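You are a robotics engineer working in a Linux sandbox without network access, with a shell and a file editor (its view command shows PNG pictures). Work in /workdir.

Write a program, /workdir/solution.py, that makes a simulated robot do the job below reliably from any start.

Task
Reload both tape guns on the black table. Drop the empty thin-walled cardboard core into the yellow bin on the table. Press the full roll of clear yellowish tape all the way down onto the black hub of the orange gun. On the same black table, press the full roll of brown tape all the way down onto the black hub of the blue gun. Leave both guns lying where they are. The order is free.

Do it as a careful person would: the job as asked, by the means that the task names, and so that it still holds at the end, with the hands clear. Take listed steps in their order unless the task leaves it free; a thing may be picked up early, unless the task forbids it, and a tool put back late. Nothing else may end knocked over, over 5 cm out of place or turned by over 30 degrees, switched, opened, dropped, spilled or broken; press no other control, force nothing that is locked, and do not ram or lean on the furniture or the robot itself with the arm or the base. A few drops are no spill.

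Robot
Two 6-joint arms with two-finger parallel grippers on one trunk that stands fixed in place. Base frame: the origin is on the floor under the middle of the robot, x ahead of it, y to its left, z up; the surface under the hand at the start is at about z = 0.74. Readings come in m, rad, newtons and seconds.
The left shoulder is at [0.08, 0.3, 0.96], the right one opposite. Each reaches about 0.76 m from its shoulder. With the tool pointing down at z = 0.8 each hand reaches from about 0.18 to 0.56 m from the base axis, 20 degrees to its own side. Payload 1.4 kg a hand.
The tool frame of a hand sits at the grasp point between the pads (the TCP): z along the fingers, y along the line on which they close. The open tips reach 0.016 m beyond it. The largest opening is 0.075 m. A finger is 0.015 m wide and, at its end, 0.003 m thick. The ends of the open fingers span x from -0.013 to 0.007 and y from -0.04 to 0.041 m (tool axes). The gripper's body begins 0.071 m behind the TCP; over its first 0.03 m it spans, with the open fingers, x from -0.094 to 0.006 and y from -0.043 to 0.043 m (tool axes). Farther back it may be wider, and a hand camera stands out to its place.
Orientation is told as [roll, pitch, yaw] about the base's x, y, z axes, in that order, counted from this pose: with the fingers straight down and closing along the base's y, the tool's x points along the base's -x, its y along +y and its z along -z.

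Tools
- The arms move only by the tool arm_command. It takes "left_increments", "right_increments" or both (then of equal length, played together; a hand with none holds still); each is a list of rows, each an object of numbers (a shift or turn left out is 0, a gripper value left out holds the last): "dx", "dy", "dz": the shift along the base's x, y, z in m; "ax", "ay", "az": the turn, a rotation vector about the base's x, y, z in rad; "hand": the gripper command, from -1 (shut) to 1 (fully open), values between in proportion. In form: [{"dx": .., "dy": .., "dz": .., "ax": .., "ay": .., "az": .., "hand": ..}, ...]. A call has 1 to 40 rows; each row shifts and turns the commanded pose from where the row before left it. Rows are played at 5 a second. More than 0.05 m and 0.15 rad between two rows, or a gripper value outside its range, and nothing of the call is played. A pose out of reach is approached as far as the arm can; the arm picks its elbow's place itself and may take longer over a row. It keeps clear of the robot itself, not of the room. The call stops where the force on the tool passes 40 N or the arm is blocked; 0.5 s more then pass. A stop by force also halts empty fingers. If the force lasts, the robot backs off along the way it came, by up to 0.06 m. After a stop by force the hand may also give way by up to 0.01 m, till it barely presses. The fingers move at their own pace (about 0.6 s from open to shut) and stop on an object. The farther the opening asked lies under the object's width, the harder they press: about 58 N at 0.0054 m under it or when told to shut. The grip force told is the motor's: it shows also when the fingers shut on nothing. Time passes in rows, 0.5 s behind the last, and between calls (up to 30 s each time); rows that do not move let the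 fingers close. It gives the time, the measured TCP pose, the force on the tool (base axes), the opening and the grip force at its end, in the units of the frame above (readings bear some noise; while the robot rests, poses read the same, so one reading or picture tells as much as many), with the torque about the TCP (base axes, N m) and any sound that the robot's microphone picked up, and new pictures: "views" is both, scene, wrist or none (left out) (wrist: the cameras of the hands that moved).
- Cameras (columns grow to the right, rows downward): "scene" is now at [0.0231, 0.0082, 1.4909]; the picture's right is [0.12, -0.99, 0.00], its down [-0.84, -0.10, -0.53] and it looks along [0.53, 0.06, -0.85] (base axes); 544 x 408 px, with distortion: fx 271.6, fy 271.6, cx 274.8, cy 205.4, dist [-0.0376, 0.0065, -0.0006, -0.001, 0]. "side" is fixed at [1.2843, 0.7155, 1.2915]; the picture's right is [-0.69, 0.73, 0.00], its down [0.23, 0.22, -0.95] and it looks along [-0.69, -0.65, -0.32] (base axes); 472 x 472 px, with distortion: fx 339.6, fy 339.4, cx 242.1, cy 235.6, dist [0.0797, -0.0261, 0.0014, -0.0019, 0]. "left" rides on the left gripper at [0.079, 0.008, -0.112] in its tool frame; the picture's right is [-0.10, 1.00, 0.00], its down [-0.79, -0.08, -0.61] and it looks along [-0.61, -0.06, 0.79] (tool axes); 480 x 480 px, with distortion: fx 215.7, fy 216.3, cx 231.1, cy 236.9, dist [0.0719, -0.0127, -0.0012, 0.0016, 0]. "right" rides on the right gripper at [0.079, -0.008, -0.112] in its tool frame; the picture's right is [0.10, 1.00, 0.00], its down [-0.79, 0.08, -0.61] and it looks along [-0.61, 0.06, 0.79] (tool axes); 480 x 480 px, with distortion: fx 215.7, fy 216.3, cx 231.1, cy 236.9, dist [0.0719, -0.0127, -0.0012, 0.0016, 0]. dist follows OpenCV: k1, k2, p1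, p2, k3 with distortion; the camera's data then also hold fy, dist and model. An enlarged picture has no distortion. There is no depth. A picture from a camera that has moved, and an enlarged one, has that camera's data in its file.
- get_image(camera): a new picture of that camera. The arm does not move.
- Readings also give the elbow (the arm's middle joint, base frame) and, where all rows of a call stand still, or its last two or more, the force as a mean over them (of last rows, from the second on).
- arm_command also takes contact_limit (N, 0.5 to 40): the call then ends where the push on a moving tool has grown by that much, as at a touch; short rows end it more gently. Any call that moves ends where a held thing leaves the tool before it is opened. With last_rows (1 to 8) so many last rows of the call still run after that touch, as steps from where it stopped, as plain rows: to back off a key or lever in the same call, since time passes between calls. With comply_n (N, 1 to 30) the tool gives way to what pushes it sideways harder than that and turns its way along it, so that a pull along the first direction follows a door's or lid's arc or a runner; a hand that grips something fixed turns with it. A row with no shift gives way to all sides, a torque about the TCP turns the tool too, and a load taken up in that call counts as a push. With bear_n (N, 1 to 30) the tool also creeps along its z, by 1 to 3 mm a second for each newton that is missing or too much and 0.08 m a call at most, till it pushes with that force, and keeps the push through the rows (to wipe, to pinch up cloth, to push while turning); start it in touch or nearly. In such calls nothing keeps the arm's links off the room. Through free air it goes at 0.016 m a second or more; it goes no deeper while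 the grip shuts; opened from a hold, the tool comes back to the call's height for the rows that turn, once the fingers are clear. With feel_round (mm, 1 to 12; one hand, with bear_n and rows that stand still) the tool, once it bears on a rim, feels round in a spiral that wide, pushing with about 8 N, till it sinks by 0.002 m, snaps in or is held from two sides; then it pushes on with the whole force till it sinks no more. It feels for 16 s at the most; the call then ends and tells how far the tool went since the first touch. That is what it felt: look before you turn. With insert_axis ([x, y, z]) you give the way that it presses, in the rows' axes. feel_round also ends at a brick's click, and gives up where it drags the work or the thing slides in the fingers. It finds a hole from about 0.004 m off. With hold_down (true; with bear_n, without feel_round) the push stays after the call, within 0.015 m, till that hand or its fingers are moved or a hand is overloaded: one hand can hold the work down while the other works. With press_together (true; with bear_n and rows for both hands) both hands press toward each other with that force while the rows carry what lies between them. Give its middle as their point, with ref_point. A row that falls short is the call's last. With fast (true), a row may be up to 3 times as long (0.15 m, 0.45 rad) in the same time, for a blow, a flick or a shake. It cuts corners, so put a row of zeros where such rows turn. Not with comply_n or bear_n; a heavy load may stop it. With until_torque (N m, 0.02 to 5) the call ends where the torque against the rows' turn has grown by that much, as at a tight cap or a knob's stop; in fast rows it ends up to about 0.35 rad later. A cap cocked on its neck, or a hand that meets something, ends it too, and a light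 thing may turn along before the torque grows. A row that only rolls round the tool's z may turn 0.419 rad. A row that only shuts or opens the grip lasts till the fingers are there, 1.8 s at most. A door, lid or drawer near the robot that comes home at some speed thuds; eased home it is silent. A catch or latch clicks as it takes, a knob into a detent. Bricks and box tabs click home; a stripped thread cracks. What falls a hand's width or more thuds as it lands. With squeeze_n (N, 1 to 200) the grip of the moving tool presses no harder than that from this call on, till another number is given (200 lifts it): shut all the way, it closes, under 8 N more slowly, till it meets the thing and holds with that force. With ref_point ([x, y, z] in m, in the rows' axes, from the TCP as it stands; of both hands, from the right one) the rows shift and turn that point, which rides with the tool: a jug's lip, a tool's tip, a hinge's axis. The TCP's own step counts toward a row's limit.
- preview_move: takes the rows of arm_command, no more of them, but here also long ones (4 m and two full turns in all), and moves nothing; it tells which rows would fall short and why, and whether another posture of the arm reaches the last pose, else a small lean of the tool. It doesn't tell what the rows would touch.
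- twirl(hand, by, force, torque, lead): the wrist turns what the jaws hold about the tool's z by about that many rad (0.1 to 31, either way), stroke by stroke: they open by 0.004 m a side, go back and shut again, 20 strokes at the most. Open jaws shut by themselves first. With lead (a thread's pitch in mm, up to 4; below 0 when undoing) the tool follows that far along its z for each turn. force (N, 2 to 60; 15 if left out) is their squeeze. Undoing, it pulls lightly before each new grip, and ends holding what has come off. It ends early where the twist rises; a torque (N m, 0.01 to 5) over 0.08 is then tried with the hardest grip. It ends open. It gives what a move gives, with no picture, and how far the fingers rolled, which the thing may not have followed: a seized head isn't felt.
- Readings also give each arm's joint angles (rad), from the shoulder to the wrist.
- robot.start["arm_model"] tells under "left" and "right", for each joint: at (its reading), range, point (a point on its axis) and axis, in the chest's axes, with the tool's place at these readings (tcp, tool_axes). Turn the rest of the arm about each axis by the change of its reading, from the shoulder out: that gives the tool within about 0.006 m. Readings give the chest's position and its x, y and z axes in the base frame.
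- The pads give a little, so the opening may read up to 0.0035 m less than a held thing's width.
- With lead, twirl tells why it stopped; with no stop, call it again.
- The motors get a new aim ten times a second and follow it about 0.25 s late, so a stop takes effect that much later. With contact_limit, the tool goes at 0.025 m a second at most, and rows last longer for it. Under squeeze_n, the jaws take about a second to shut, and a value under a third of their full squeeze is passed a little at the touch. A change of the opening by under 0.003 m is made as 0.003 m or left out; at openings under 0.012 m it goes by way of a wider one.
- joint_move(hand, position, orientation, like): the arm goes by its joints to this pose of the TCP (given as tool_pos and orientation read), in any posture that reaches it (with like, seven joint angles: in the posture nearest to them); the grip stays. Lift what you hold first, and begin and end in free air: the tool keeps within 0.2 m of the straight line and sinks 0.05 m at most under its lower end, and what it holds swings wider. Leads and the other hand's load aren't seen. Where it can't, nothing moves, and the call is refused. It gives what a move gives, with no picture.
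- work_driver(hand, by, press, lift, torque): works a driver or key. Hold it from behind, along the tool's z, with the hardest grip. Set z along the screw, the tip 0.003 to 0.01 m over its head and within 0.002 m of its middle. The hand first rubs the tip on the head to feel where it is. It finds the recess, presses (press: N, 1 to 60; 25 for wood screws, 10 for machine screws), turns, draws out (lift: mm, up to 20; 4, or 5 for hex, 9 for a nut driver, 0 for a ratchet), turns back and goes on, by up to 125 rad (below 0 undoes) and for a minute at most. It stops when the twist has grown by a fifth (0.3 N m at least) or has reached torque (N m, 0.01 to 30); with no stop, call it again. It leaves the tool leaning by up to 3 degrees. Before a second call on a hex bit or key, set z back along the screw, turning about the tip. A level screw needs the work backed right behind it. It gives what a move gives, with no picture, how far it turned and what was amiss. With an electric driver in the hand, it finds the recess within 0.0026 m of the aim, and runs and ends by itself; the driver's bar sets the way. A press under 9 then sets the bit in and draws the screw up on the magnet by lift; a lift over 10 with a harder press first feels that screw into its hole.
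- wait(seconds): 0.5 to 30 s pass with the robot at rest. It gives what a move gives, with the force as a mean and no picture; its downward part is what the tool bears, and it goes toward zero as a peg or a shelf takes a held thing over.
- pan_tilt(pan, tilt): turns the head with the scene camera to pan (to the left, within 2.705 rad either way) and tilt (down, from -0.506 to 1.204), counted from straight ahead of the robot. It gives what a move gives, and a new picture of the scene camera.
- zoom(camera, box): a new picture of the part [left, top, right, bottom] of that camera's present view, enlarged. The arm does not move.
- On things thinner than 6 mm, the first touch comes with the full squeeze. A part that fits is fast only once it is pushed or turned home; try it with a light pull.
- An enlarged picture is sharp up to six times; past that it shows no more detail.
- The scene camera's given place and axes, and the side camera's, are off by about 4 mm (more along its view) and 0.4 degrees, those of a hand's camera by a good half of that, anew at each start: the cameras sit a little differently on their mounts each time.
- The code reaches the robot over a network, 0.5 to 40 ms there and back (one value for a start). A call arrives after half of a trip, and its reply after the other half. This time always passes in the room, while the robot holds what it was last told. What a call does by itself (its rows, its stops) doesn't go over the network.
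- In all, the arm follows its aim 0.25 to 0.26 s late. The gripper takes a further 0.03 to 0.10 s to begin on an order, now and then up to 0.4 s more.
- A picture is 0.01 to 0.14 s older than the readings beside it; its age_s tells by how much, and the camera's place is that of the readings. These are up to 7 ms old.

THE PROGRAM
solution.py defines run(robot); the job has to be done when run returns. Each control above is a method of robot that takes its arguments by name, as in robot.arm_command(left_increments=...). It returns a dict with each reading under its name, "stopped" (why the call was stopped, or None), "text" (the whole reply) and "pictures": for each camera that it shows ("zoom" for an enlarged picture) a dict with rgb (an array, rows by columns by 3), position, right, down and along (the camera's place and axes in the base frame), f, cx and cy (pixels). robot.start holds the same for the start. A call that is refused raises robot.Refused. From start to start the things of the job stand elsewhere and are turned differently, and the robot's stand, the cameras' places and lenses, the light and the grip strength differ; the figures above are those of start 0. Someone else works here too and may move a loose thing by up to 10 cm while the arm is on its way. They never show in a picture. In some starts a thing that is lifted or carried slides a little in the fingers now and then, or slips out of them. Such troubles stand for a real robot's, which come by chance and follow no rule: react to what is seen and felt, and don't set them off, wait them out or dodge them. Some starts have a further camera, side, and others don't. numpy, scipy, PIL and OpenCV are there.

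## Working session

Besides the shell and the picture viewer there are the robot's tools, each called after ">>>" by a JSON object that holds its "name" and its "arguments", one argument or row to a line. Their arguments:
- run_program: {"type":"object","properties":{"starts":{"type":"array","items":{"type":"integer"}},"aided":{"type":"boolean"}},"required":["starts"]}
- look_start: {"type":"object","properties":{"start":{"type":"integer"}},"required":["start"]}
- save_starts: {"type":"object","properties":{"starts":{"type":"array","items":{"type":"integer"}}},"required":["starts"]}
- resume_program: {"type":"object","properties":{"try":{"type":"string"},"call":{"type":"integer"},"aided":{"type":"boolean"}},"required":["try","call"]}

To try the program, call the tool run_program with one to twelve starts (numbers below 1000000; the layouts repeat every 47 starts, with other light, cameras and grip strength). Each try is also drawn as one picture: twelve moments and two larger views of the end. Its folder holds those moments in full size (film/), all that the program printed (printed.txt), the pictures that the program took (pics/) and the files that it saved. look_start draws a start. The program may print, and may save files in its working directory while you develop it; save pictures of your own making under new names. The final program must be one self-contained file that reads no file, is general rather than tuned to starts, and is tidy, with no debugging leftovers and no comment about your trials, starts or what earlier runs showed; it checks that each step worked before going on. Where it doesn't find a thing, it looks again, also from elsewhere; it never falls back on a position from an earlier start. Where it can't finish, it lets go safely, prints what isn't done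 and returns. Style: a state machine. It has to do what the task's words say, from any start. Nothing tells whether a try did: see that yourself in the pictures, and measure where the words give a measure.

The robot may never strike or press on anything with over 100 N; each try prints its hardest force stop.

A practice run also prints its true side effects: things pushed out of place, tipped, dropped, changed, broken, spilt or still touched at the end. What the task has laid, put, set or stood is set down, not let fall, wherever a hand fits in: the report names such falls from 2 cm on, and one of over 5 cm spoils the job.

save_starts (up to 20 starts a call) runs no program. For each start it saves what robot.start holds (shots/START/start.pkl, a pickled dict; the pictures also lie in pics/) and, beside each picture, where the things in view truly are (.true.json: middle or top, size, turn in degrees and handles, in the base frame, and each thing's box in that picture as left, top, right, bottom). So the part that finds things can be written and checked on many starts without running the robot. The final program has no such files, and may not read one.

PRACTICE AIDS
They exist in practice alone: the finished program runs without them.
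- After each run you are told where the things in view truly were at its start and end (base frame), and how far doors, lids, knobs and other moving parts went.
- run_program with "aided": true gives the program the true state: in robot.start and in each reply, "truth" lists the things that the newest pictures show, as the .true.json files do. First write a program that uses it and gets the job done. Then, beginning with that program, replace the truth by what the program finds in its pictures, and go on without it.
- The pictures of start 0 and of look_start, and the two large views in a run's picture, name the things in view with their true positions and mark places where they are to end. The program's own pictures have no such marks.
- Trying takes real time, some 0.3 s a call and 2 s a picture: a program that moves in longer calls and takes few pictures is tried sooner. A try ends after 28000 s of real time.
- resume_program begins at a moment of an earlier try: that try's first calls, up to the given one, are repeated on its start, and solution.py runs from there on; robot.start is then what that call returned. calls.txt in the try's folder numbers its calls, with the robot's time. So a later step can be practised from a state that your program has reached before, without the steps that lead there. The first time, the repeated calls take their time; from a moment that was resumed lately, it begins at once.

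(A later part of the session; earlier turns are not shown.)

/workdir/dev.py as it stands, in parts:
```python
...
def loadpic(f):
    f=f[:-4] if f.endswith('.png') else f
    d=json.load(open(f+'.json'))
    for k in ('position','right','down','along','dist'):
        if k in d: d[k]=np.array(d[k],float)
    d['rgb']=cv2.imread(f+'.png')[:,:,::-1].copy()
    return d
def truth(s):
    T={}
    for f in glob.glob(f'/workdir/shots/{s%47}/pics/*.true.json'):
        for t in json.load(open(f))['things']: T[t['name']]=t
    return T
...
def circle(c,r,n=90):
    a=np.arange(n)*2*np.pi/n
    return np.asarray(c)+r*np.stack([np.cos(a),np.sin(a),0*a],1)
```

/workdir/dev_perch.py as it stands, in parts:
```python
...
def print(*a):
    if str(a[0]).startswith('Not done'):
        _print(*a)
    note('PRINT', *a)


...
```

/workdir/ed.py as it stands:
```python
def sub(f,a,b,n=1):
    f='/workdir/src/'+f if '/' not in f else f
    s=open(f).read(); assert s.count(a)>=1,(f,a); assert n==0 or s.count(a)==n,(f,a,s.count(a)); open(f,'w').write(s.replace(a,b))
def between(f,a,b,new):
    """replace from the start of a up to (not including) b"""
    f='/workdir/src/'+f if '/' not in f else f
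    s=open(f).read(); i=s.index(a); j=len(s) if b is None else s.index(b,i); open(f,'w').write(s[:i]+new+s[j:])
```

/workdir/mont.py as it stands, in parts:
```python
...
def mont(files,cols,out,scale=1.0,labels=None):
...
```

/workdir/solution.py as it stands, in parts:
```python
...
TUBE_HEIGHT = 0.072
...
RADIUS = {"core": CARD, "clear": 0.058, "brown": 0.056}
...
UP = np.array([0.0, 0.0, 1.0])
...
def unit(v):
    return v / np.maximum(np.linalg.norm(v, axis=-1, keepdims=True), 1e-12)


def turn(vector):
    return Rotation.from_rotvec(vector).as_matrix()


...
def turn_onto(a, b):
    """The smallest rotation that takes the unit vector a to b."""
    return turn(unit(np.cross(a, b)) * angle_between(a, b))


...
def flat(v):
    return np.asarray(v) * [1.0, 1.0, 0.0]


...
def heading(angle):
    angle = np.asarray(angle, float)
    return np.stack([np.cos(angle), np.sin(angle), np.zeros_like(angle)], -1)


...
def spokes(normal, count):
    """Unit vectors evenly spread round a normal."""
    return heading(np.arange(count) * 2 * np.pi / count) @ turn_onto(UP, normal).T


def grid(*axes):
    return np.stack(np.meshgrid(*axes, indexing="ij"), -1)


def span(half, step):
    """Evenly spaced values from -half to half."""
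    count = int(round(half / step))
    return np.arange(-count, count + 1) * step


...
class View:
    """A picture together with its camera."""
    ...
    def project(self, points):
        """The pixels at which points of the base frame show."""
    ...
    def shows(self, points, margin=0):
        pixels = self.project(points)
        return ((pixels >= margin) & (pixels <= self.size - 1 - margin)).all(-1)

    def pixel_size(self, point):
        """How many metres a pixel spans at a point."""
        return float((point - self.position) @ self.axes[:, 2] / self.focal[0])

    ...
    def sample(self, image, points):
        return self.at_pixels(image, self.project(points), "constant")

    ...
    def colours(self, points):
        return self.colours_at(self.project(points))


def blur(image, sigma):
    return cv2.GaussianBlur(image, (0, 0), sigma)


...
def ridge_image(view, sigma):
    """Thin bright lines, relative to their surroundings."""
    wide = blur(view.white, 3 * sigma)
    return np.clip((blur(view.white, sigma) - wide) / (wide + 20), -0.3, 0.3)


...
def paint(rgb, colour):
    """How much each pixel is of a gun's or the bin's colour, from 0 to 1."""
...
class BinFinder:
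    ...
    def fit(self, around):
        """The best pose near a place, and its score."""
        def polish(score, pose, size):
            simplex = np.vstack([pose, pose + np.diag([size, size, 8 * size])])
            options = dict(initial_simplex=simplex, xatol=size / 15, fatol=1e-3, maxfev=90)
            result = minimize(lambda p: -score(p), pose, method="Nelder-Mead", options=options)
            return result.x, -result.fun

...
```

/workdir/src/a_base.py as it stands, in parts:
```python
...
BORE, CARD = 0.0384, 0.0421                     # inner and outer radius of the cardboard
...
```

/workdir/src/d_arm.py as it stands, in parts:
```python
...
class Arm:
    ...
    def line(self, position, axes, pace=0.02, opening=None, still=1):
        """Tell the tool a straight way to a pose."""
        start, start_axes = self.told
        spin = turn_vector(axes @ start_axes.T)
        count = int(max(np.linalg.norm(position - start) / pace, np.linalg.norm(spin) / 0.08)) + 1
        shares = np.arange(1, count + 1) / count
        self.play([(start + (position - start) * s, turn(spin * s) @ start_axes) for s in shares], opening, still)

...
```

```bash
cd /workdir && python3 - <<'E'
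import pickle
L=pickle.load(open('runs/026_start105/log.pkl','rb'))
for n,k,r in L[::-1]:
    if 'truth' in r and len(r['truth'])>4:
        for t in r['truth']: print(t)
        break
E
ls runs/026_start105/pics | tail -12; cat t_fall.py | head -40
```

```text
{'name': 'empty tape core', 'centre': [0.548, -0.716, 0.78], 'size': [0.084, 0.084, 0.072], 'yaw': -144.0, 'tilt': 0, 'foot_top_z': [0.744, 0.816]}
{'name': 'parts bin', 'centre': [0.558, -0.705, 0.802], 'size': [0.15, 0.235, 0.125], 'yaw': -87.0, 'tilt': 0, 'foot_top_z': [0.74, 0.865], 'handles': [[0.444, -0.711, 0.805]]}
{'name': 'clear tape roll', 'centre': [0.474, -0.231, 0.782], 'size': [0.116, 0.116, 0.072], 'yaw': 30.0, 'tilt': 0, 'foot_top_z': [0.746, 0.818]}
{'name': 'orange tape gun hub', 'top': [0.473, -0.231, 0.746], 'size': [0.122, 0.122], 'yaw': -135.0}
{'name': 'brown tape stock roll', 'centre': [0.76, -0.058, 0.798], 'size': [0.112, 0.112, 0.072], 'yaw': -80.0, 'tilt': 90, 'foot_top_z': [0.72, 0.876]}
{'name': 'blue tape gun hub', 'top': [0.681, -0.103, 0.746], 'size': [0.122, 0.122], 'yaw': -131.0}
{'name': 'orange gun wiper', 'centre': [0.389, -0.314, 0.782], 'moves': 'turns', 'axis': [0.0, 0.0, -1.0], 'pivot': [0.407, -0.326, 0.78], 'now': -0.1, 'shut_open': [-20.0, 50.0]}
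231_zoom.json
231_zoom.png
232_zoom.json
232_zoom.png
233_zoom.json
233_zoom.png
234_zoom.json
234_zoom.png
235_zoom.json
235_zoom.png
236_zoom.json
236_zoom.png
from t_plan import *
import solution as S
from multiprocessing import Pool
EYE=np.array([0.023,0,1.49])
def one(s):
    rng=np.random.default_rng(s)
    arms,w=setup(s); seen=[r.foot for r in w.tubes.values()]
    if hasattr(w,'remember'): w.remember(World())
    del w.tubes['core']; out=[]
    for k in ('clear','brown'):
        e=plan_errand(arms,w,k,EYE,True); a=e.arm; rim=w.tubes[k]
        a.load=e.load; a.opening=0; a.told=pose_for(e.load,rim.centre+0.05*UP,e.axes)
        if e.goal=='hub':
            c,axes=plan_mount(a,w,e.load,EYE); goal=pose_for(e.load,standing_at(w.guns[GUN_OF[k]].foot,0.14).centre,axes)
        else:
            c,axes=plan_stand(a,w,e.load,e.spot); goal=pose_for(e.load,standing_at(e.spot,0.045).centre,axes)
        way=[a.told]+plan_way(a,w,goal,[k]); a.load=None
        mids=np.array([e.load.rim(*p).foot for p in way]); tips=np.array([p[0]+p[1]@TIP for p in way])
        off=[];hit=[]
        for i in range(3,len(way)):
            lift=mids[i,2]-TABLE; u=unit(flat(tips[i]-mids[i])); v=flat(mids[i]-mids[i-1])*5
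            land=flat(mids[i])+1.6*max(lift-0.055,0)*u*rng.normal(1,.25,(60,1))+0.3*v+rng.normal(0,.025,(60,3))*[1,1,0]
            own=w.guns['orange'].to_own(land)
            o=(own[:,0]<-.30)|(own[:,0]>.49)|(own[:,1]<-.457)|(own[:,1]>.718)
            strip=flat(mids[i])+np.linspace(.25,1,6)[:,None]*(land-flat(mids[i]))[:,None]+(TABLE+.06)*UP
            h=w.clearance(strip,0.045,[k])<0
            off.append(o.mean()); hit.append((h&~o).mean())
        out.append((s,k,e.goal,a.name[0],np.degrees(np.arctan2(-e.load.normal[0], -e.load.normal[2])),np.degrees(bearing(tips[0]-mids[0])),np.degrees(bearing(tips[-1]-mids[-1])),len(way),np.mean(off[:8]),np.mean(hit[:8]),np.mean(off),np.mean(hit),e.cost))
        if e.goal=='hub': w.tubes[k]=standing_at(w.guns[GUN_OF[k]].foot,SEAT)
    return out
if __name__=='__main__':
    with Pool(8) as p: R_=p.map(one,range(47))
    if len(sys.argv)>1:
        for r in R_: print(' || '.join('%d %s %s %s p%.0f d%4.0f>%4.0f n%d off%.2f hit%.2f'%(x[0],x[1][0],x[2][0],*x[3:10]) for x in r))
    for i,k in enumerate(('clear','brown')):
        print(k,'early off %.3f hit %.3f | whole off %.3f hit %.3f cost %.2f'%tuple(np.mean([r[i][8:] for r in R_],0)), 'relays',sum(r[i][2]!='hub' for r in R_))
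```

```bash
cd /workdir && cat mont.py; python3 - <<'E'
import glob,cv2
from mont import mont
ims=[];names=[]
for r in ['026_start105','026_start108','025_start9129','026_start13']:
    f=sorted(glob.glob(f'runs/{r}/pics/*scene.png'))[-5]
    ims.append(cv2.imread(f)); names.append(f[5:])
mont(ims,2,'v/odd2.png',1.0,names)
E
```

```text
import sys,cv2,numpy as np
def mont(files,cols,out,scale=1.0,labels=None):
    ims=[cv2.imread(f) if isinstance(f,str) else f for f in files]
    h=max(i.shape[0] for i in ims); w=max(i.shape[1] for i in ims)
    rows=(len(ims)+cols-1)//cols
    M=np.zeros((rows*h,cols*w,3),np.uint8)
    for k,i in enumerate(ims):
        i=i.copy()
        if labels: cv2.putText(i,str(labels[k]),(4,16),0,0.55,(0,255,255),1)
        M[k//cols*h:k//cols*h+i.shape[0],k%cols*w:k%cols*w+i.shape[1]]=i
    if scale!=1: M=cv2.resize(M,None,fx=scale,fy=scale,interpolation=cv2.INTER_CUBIC if scale>1 else cv2.INTER_AREA)
    cv2.imwrite(out,M)
if __name__=='__main__':
    mont(sys.argv[4:],int(sys.argv[1]),sys.argv[2],float(sys.argv[3]),[f.split('/')[-1][:-4] for f in sys.argv[4:]])
```

View /workdir/v/odd2.png

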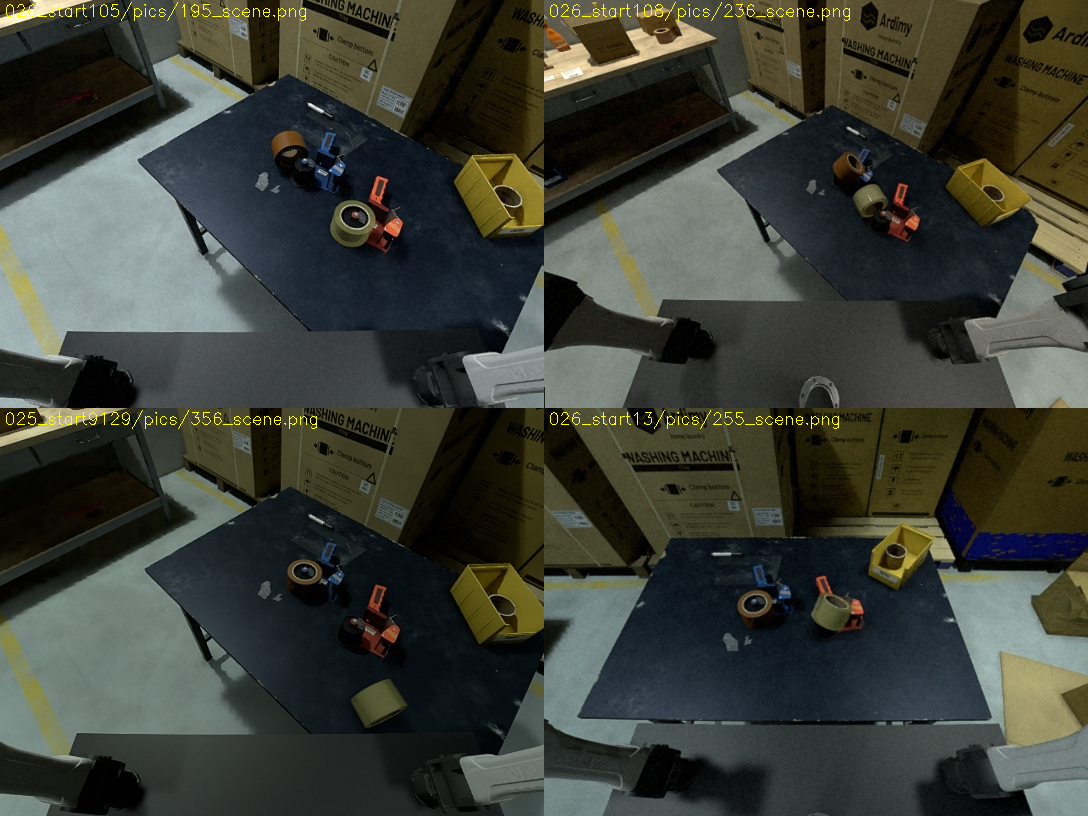

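```bash
cd /workdir && cat runs/0{19,20,21,22,23}_*/printed.txt | sort | uniq -c | sort -rn | head -20; cat t_plan.py; cat > /tmp/c.py <<'E'
import sys; sys.path.insert(0,'/workdir')
from solution import *
from dev import loadpic, truth
import glob
np.set_printoptions(precision=2,suppress=True)
out={}
for d in sorted(glob.glob('/workdir/shots/*')):
    s=int(d.split('/')[-1]); f=glob.glob(d+'/pics/*scene.png')
    if not f: continue
    v=View(loadpic(f[0])); T=truth(s)
    for k,n in (('clear','clear tape roll'),('brown','brown tape stock roll')):
        if n not in T: continue
        c=np.array(T[n]['centre']); o=spokes(UP,48)
        if not v.shows(c,20): continue
        near=o[o@unit(flat(v.position-c))>0.5]
        for part,p in (('side',c+0.057*near-0.005*UP),('top',c+0.05*o+0.036*UP)):
            col=np.median(v.colours(p),0)+6
            out.setdefault(k+part,[]).append([np.log(col[0]/col[1]),np.log(col[1]/col[2]),col.max()])
    t=T['orange tape gun hub']; c=np.array(t['top'])
    col=v.colours(c+grid(span(.2,.004),span(.2,.004),[.05]).reshape(-1,3))+6
    m=paint(col-6,'orange')>0.95; col=np.median(col[m&(col[:,0]>120)],0)
    out.setdefault('orange',[]).append([np.log(col[0]/col[1]),np.log(col[1]/col[2]),col.max()])
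    col=np.median(v.colours(c+grid(span(.2,.004),span(.2,.004),[.0]).reshape(-1,3))+6,0)
    out.setdefault('table',[]).append([np.log(col[0]/col[1]),np.log(col[1]/col[2]),col.max()])
for k,a in out.items(): print(k,len(a),*np.quantile(a,[0,.1,.5,.9,1],axis=0).T)
E
python3 /tmp/c.py
```

```text
      6 Setback in APPROACH: the core tube isn't where it was.
      4 Setback in APPROACH: the brown tube isn't where it was.
      3 Setback in GRASP: the right arm stopped: stopped in row 4 (right hand): the held thing left the tool; the commanded pose is now the measured one.
      3 Setback in GRASP: the brown tube hangs on the very fingertips.
      2 Setback in GRASP: the left arm stopped: stopped in row 5 (left hand): the held thing left the tool; the commanded pose is now the measured one.
      2 Setback in ALIGN: the right arm stopped: stopped in row 5 (right hand): the held thing left the tool; the commanded pose is now the measured one.
      1 Setback in RECOVER: the left arm stopped: stopped in row 2 (left hand): the held thing left the tool; the commanded pose is now the measured one.
      1 Setback in MOUNT: the roll jams on top of the hub.
      1 Setback in GRASP: the clear tube hangs on the very fingertips.
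      1 Setback in ALIGN: the right arm stopped: stopped in row 9 (right hand): the held thing left the tool; the commanded pose is now the measured one.
      1 Setback in ALIGN: the left arm stopped: stopped in row 7 (left hand): the held thing left the tool; the commanded pose is now the measured one.
      1 Setback in ALIGN: the left arm stopped: stopped in row 6 (left hand): the held thing left the tool; the commanded pose is now the measured one.
      1 Setback in ALIGN: the left arm stopped: stopped in row 5 (left hand): the held thing left the tool; the commanded pose is now the measured one.
      1 Setback in ALIGN: the left arm stopped: stopped in row 13 (left hand): the held thing left the tool; the commanded pose is now the measured one.
      1 Not done: the clear roll is not pressed home on the orange gun.
from solution import *
from dev import truth
from builtins import print
import pickle,time,sys
np.set_printoptions(suppress=True,linewidth=200,precision=3)
class R: pass
N={'core':'empty tape core','clear':'clear tape roll','brown':'brown tape stock roll'}
def world(s):
    T=truth(s); w=World()
    for k,n in N.items(): w.tubes[k]=Rim(np.array(T[n]['centre'])+[0,0,0.036],UP)
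    o=T['orange tape gun hub']; h=np.radians(o['yaw']+90)
    w.guns['orange']=Placed(np.r_[o['top'][:2],TABLE],h)
    w.guns['blue']=Placed(w.guns['orange'].to_base([0.063,0.2485,0]),h)
    w.bin=Placed(np.r_[T['parts bin']['centre'][:2],TABLE],np.radians(T['parts bin']['yaw']+90))
    return w
def setup(s):
    r=R(); r.start=pickle.load(open(f'shots/{s}/start.pkl','rb')); L=Link(r)
    return [Arm(L,'left'),Arm(L,'right')],world(s)
if __name__=='__main__':
  for s in map(int,sys.argv[1:]):
    arms,w=setup(s)
    line='%2d'%s
    for k in N:
        t=time.time(); e=plan_errand(arms,w,k,np.array([0.023,0,1.49]),True)
        if e is None: line+=' | %s NONE'%k; continue
        line+=' | %s %s p%2.0f s%+d c%.1f %s'%(k,e.arm.name[0],np.degrees(np.arctan2(-e.load.normal[0], -e.load.normal[2])),np.sign(e.load.centre[1]),e.cost,'' if e.spot is None else e.spot)
        if k=='core':
            c,(p,Q,sink)=plan_drop(e.arm,w,e.load,np.array([0.023,0,1.49])); del w.tubes['core']; line+=' pitch%.0f sink%.2f'%(np.degrees(np.arccos(-Q[2,2])),sink)
        else:
            seat=Rim(w.guns[GUN_OF[k]].foot+0.078*UP,UP); line+=' pr%.1f'%min(plan_press(a,w,k,seat)[0] for a in arms)
        line+=' %.0fs'%(time.time()-t) if time.time()-t>2 else ''
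    print(line)
clearside 47 [-0.28 -0.11 -0.05 -0.01 -0.  ] [-0.12  0.28  0.51  0.62  0.69] [ 33.62  54.75  77.44  94.84 121.35]
cleartop 47 [-0.17 -0.11 -0.06 -0.01  0.01] [0.   0.06 0.35 0.44 0.47] [ 40.77  50.88  94.81 117.83 136.58]
brownside 47 [-0.08  0.08  0.13  0.32  0.46] [-0.13  0.01  0.07  0.14  0.26] [ 7.03  8.38  9.68 12.99 32.48]
browntop 47 [-0.14 -0.04  0.15  0.21  0.24] [-0.07  0.06  0.25  0.35  0.4 ] [ 25.37  43.03 114.86 148.66 167.54]
orange 47 [0.6  0.65 0.69 0.73 0.76] [0.24 0.29 0.34 0.39 0.41] [140.13 157.07 173.06 178.15 188.79]
table 47 [-0.48 -0.35 -0.27 -0.19 -0.17] [-0.33 -0.28 -0.2  -0.15 -0.12] [26.24 29.   37.35 45.88 51.04]
```

```bash
cd /workdir && cat > t_roll.py <<'E'
import sys; sys.path.insert(0,'/workdir')
from solution import *
from builtins import print
from dev import loadpic
from mont import mont
import glob,time
np.set_printoptions(precision=3,suppress=True,linewidth=200)

def tape_paint(rgb, kind):
    red, green, blue = np.log(np.moveaxis(rgb, -1, 0) + 6)
    brown = np.clip((red - green - 0.03) / 0.1, 0, 1)
    return np.clip((red - blue) / 0.3, 0, 1) * (brown if kind == "brown" else 1 - brown)

def outline(eye, middle, normal, radius, grow):
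    sight = unit(eye - middle)
    out, side = spokes(normal, 36), unit(np.cross(normal, sight))
    ends = np.r_[-np.sign(out @ sight * (normal @ sight)), np.tile(span(0.9, 0.3), 2)]
    out = np.vstack([out, np.repeat([side, -side], 7, 0)])
    return middle + (radius + grow) * out + (TUBE_HEIGHT / 2 + grow) * ends[:, None] * normal

def fit_roll(view, around, kind):
    sight = unit(view.position - around)
    painted = tape_paint(view.rgb, kind)
    ridge = ridge_image(view, max(0.0013 / view.pixel_size(around), 1.0))
    frame = turn_onto(UP, sight)
    def pose(x):
        return around + frame @ (x[:3] * [1, 1, 3]), turn(frame[:, :2] @ x[3:] * 20) @ sight
    def scorer(width):
        image = blur(painted, width / view.pixel_size(around))
        lines = blur(ridge, 0.5 * width / view.pixel_size(around))
        def score(x):
            middle, normal = pose(x)
            inside, outside = (view.sample(image, outline(view.position, middle, normal, RADIUS[kind], grow)) for grow in (-1.5 * width, 1.5 * width))
            card = middle + np.sign(normal @ sight) * TUBE_HEIGHT / 2 * normal + 0.04 * spokes(normal, 36)
            return (inside - outside).mean() + 2 * view.sample(lines, card).mean()
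        return score
    def polish(score, x, size):
        options = dict(initial_simplex=np.vstack([x, x + size * np.eye(5)]), xatol=size / 15, fatol=1e-3, maxfev=200)
        result = minimize(lambda p: -score(p), x, method="Nelder-Mead", options=options)
        return result.x, -result.fun
    coarse, fine = scorer(0.005), scorer(0.001)
    starts = [np.r_[0, 0, 0, 0.045 * heading(a)[:2]] for a in np.arange(8) * np.pi / 4]
    fits = [polish(fine, polish(coarse, x, 0.012)[0], 0.003) for x in starts]
    x, score = max(fits, key=lambda fit: fit[1])
    return pose(x), score, sorted(round(f[1],2) for f in fits)

items=[('026_start2',(0.523,0.203,0.823),'brown'),('026_start6',(0.577,0.109,0.828),'brown'),('026_start108',(0.699,-0.124,0.828),'brown'),('026_start13',(0.517,-0.043,0.829),'clear'),
('026_start108',(0.546,-0.199,0.798),'clear'),('026_start105',(0.76,-0.058,0.798),'brown'),('025_start9129',(0.246,-0.259,0.798),'clear'),('025_start58',(0.647,-0.093,0.822),'brown')]
def bestpic(r,c):
    best=None
    for f in sorted(glob.glob(f'runs/{r}/pics/*.png'))[-45:]:
        if 'zoom' not in f and 'scene' not in f: continue
        v=View(loadpic(f))
        ps=v.pixel_size(c); p=v.project(c); h=0.1/ps
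        if (p-0.75*h>0).all() and (p+0.75*h<v.size).all() and (best is None or ps<best[0]): best=ps,f,p,h,v
    return best
if __name__=='__main__':
    ims=[];im2=[]; rng=np.random.default_rng(0)
    for r,c,k in items:
        c=np.array(c); ps,f,p,h,v=bestpic(r,c)
        t=time.time(); (m,n),s,al=fit_roll(v,c+rng.normal(0,0.01,3),k)
        print(r,k,((m-c)*1000).round(),'tilt %.0f'%np.degrees(np.arccos(abs(n[2]))),'score %.2f'%s,al,'%.1fs'%(time.time()-t))
        M=np.array([[150/h,0,150-150/h*p[0]],[0,150/h,150-150/h*p[1]]])
        im=cv2.warpAffine(np.ascontiguousarray(v.rgb[...,::-1]).astype(np.uint8),M,(300,300),flags=cv2.INTER_CUBIC)
        n=n*np.sign(n@(v.position-m))
        for q in np.vstack([v.project(outline(v.position,m,n,RADIUS[k],0)),v.project(m+0.036*n+0.04*spokes(n,24))]):
            cv2.circle(im,tuple(np.round(M@np.r_[q,1]).astype(int)),1,(0,255,0),-1)
        ims.append(im); im2.append(cv2.cvtColor(cv2.warpAffine((tape_paint(v.rgb,k)*255).astype(np.uint8),M,(300,300)),cv2.COLOR_GRAY2BGR))
    mont(ims+im2,4,'v/odd3.png',0.9)
E
python3 t_roll.py
```

```text
026_start2 brown [ -0.   1. -12.] tilt 49 score 1.39 [np.float64(0.18), np.float64(0.34), np.float64(0.34), np.float64(0.37), np.float64(0.65), np.float64(0.65), np.float64(1.01), np.float64(1.39)] 1.2s
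026_start6 brown [-19.  -7.  13.] tilt 35 score 1.42 [np.float64(0.5), np.float64(0.5), np.float64(0.55), np.float64(0.57), np.float64(0.67), np.float64(0.67), np.float64(1.42), np.float64(1.42)] 1.6s
026_start108 brown [-14.   0.  17.] tilt 37 score 1.35 [np.float64(0.47), np.float64(0.5), np.float64(0.5), np.float64(0.56), np.float64(0.64), np.float64(0.77), np.float64(1.35), np.float64(1.35)] 1.6s
026_start13 clear [-1. -3. -4.] tilt 35 score 1.21 [np.float64(0.42), np.float64(0.5), np.float64(0.5), np.float64(0.52), np.float64(0.61), np.float64(0.61), np.float64(1.21), np.float64(1.21)] 1.7s
026_start108 clear [ 5. -4. -4.] tilt 36 score 0.59 [np.float64(0.33), np.float64(0.48), np.float64(0.49), np.float64(0.51), np.float64(0.54), np.float64(0.54), np.float64(0.58), np.float64(0.59)] 1.9s
026_start105 brown [-15.  10.  16.] tilt 86 score 0.98 [np.float64(0.28), np.float64(0.29), np.float64(0.32), np.float64(0.33), np.float64(0.37), np.float64(0.42), np.float64(0.98), np.float64(0.98)] 1.2s
025_start9129 clear [-2.  9. 19.] tilt 77 score 0.84 [np.float64(0.36), np.float64(0.39), np.float64(0.39), np.float64(0.39), np.float64(0.73), np.float64(0.84), np.float64(0.84), np.float64(0.84)] 1.3s
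025_start58 brown [-10.  11.   9.] tilt 12 score 1.30 [np.float64(0.3), np.float64(0.32), np.float64(0.4), np.float64(0.6), np.float64(0.66), np.float64(1.3), np.float64(1.3), np.float64(1.3)] 1.3s
```

View /workdir/v/odd3.png

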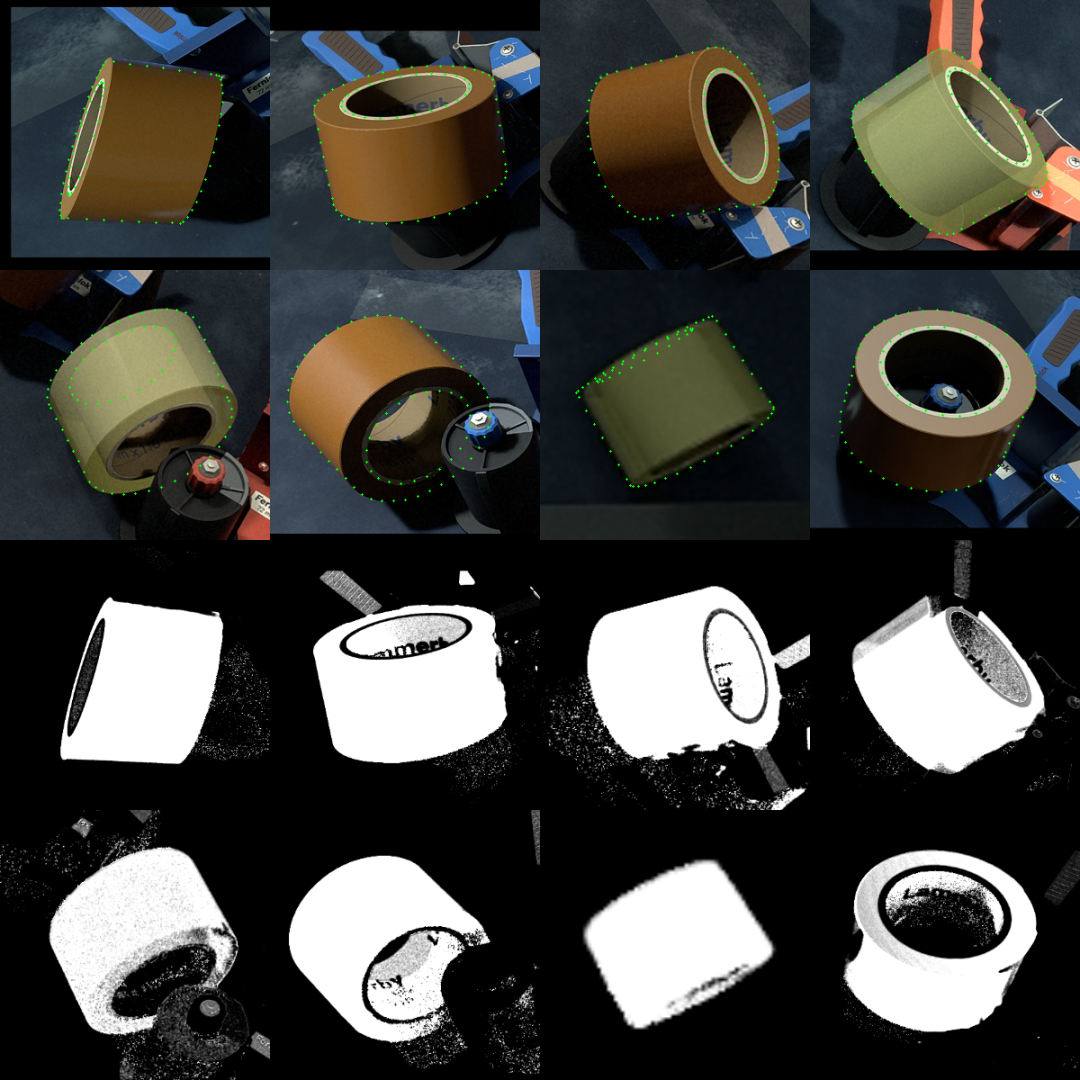

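```bash
cd /workdir && python3 - <<'E'
from ed import between
between('/workdir/t_roll.py','def fit_roll','items=','''def polish(score, start, sizes):
    options = dict(initial_simplex=np.vstack([start, start + np.diag(sizes)]), xatol=sizes[0] / 15, fatol=1e-3, maxfev=30 * len(start))
    result = minimize(lambda p: -score(p), start, method="Nelder-Mead", options=options)
    return result.x, -result.fun

def fit_roll(view, around, kind):
    sight = unit(view.position - around)
    painted = tape_paint(view.rgb, kind)
    frame = turn_onto(UP, sight)
    def pose(x):
        normal = turn(frame[:, :2] @ x[3:] * 20) @ sight
        return around + frame @ (x[:3] * [1, 1, 2]), normal * np.sign(normal @ sight)
    def scorer(width):
        image, grey = (blur(i, max(width / view.pixel_size(around), 0.7)) for i in (painted, np.log(view.rgb[..., 1] + 15)))
        def score(x):
            middle, normal = pose(x)
            lines = [np.vstack([outline(view.position, middle, normal, RADIUS[kind], grow), middle + TUBE_HEIGHT / 2 * normal + (BORE + 0.0005 + grow) * spokes(normal, 36)]) for grow in (-1.5 * width, 1.5 * width)]
            inside, outside = (view.sample(image, line[:-36]) for line in lines)
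            a, b = (view.sample(grey, line) for line in lines)
            return (inside - outside).mean() + np.tanh(abs(a - b) / 0.3).mean()
        return score
    coarse, fine = scorer(0.005), scorer(0.001)
    starts = [np.r_[0, 0, 0, 0.05 * heading(a)[:2]] for a in np.arange(8) * np.pi / 4]
    rough = sorted((polish(coarse, x, np.full(5, 0.012)) for x in starts), key=lambda fit: -fit[1])
    fits = [polish(fine, polish(coarse, x * [1, 1, 1, flip, flip], np.full(5, 0.005))[0], np.full(5, 0.002)) for x, _ in rough[:2] for flip in (1, -1)]
    x, score = max(fits, key=lambda fit: fit[1])
    return pose(x), score, [round(float(f[1]),2) for f in rough+fits]

''')
E
sed -i "s/mont(ims+im2,4,'v\/odd3.png',0.9)/mont(ims,4,'v\/odd3.png',0.9)/; s/^        ims.append(im); im2/        rr=find_rim(v,m+0.036*n,n,full=True); print('     rim',rr and (((rr.centre-0.036*rr.normal-c)*1000).round(),round(np.degrees(rr.tilt)),round(rr.support,2)))\n        ims.append(im); im2/" t_roll.py; python3 t_roll.py
```

```text
026_start2 brown [-5. -1. -6.] tilt 49 score 1.45 [1.46, 1.46, 1.32, 1.17, 1.15, 1.14, 1.13, 1.05, 1.19, 1.45, 1.2, 1.45] 2.1s
     rim (array([  3.,   2., -15.]), 49, 0.74)
026_start6 brown [-23.  -9.  19.] tilt 35 score 1.61 [1.67, 1.67, 1.59, 1.52, 1.48, 1.48, 1.43, 1.42, 1.61, 1.12, 1.61, 1.11] 1.8s
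     rim (array([-6., -5., -2.]), 34, 0.88)
026_start108 brown [-16.   0.  19.] tilt 36 score 1.53 [1.65, 1.65, 1.64, 1.53, 1.5, 1.5, 1.49, 1.49, 1.48, 1.05, 1.53, 1.07] 1.7s
     rim (array([-0., -4.,  3.]), 36, 0.87)
026_start13 clear [ 1. -3. -6.] tilt 35 score 1.47 [1.49, 1.46, 1.46, 1.45, 1.44, 1.43, 1.41, 1.31, 1.41, 1.06, 1.47, 1.06] 1.3s
     rim (array([-5., -2.,  1.]), 35, 0.76)
026_start108 clear [-5. -3.  6.] tilt 90 score 1.50 [1.61, 1.61, 1.59, 1.59, 1.51, 1.47, 1.44, 1.34, 1.5, 1.01, 1.5, 0.97] 1.9s
     rim (array([-2., -4.,  3.]), 90, 0.61)
026_start105 brown [-10.  10.  12.] tilt 90 score 1.34 [1.5, 1.43, 1.39, 1.39, 1.38, 1.36, 1.36, 1.34, 1.34, 0.99, 0.79, 0.55] 1.9s
     rim (array([-2.,  9.,  3.]), 91, 0.52)
025_start9129 clear [0. 1. 2.] tilt 89 score 1.21 [1.66, 1.66, 1.64, 1.64, 1.44, 1.36, 1.22, 1.17, 1.05, 1.21, 1.05, 1.21] 2.1s
     rim (array([-5.,  7., 15.]), 90, 0.55)
025_start58 brown [-10.  11.  10.] tilt 14 score 1.59 [1.71, 1.69, 1.66, 1.5, 1.48, 1.48, 1.45, 1.44, 1.58, 1.14, 1.59, 1.06] 2.3s
     rim (array([ 5.,  8., -5.]), 13, 0.84)
```

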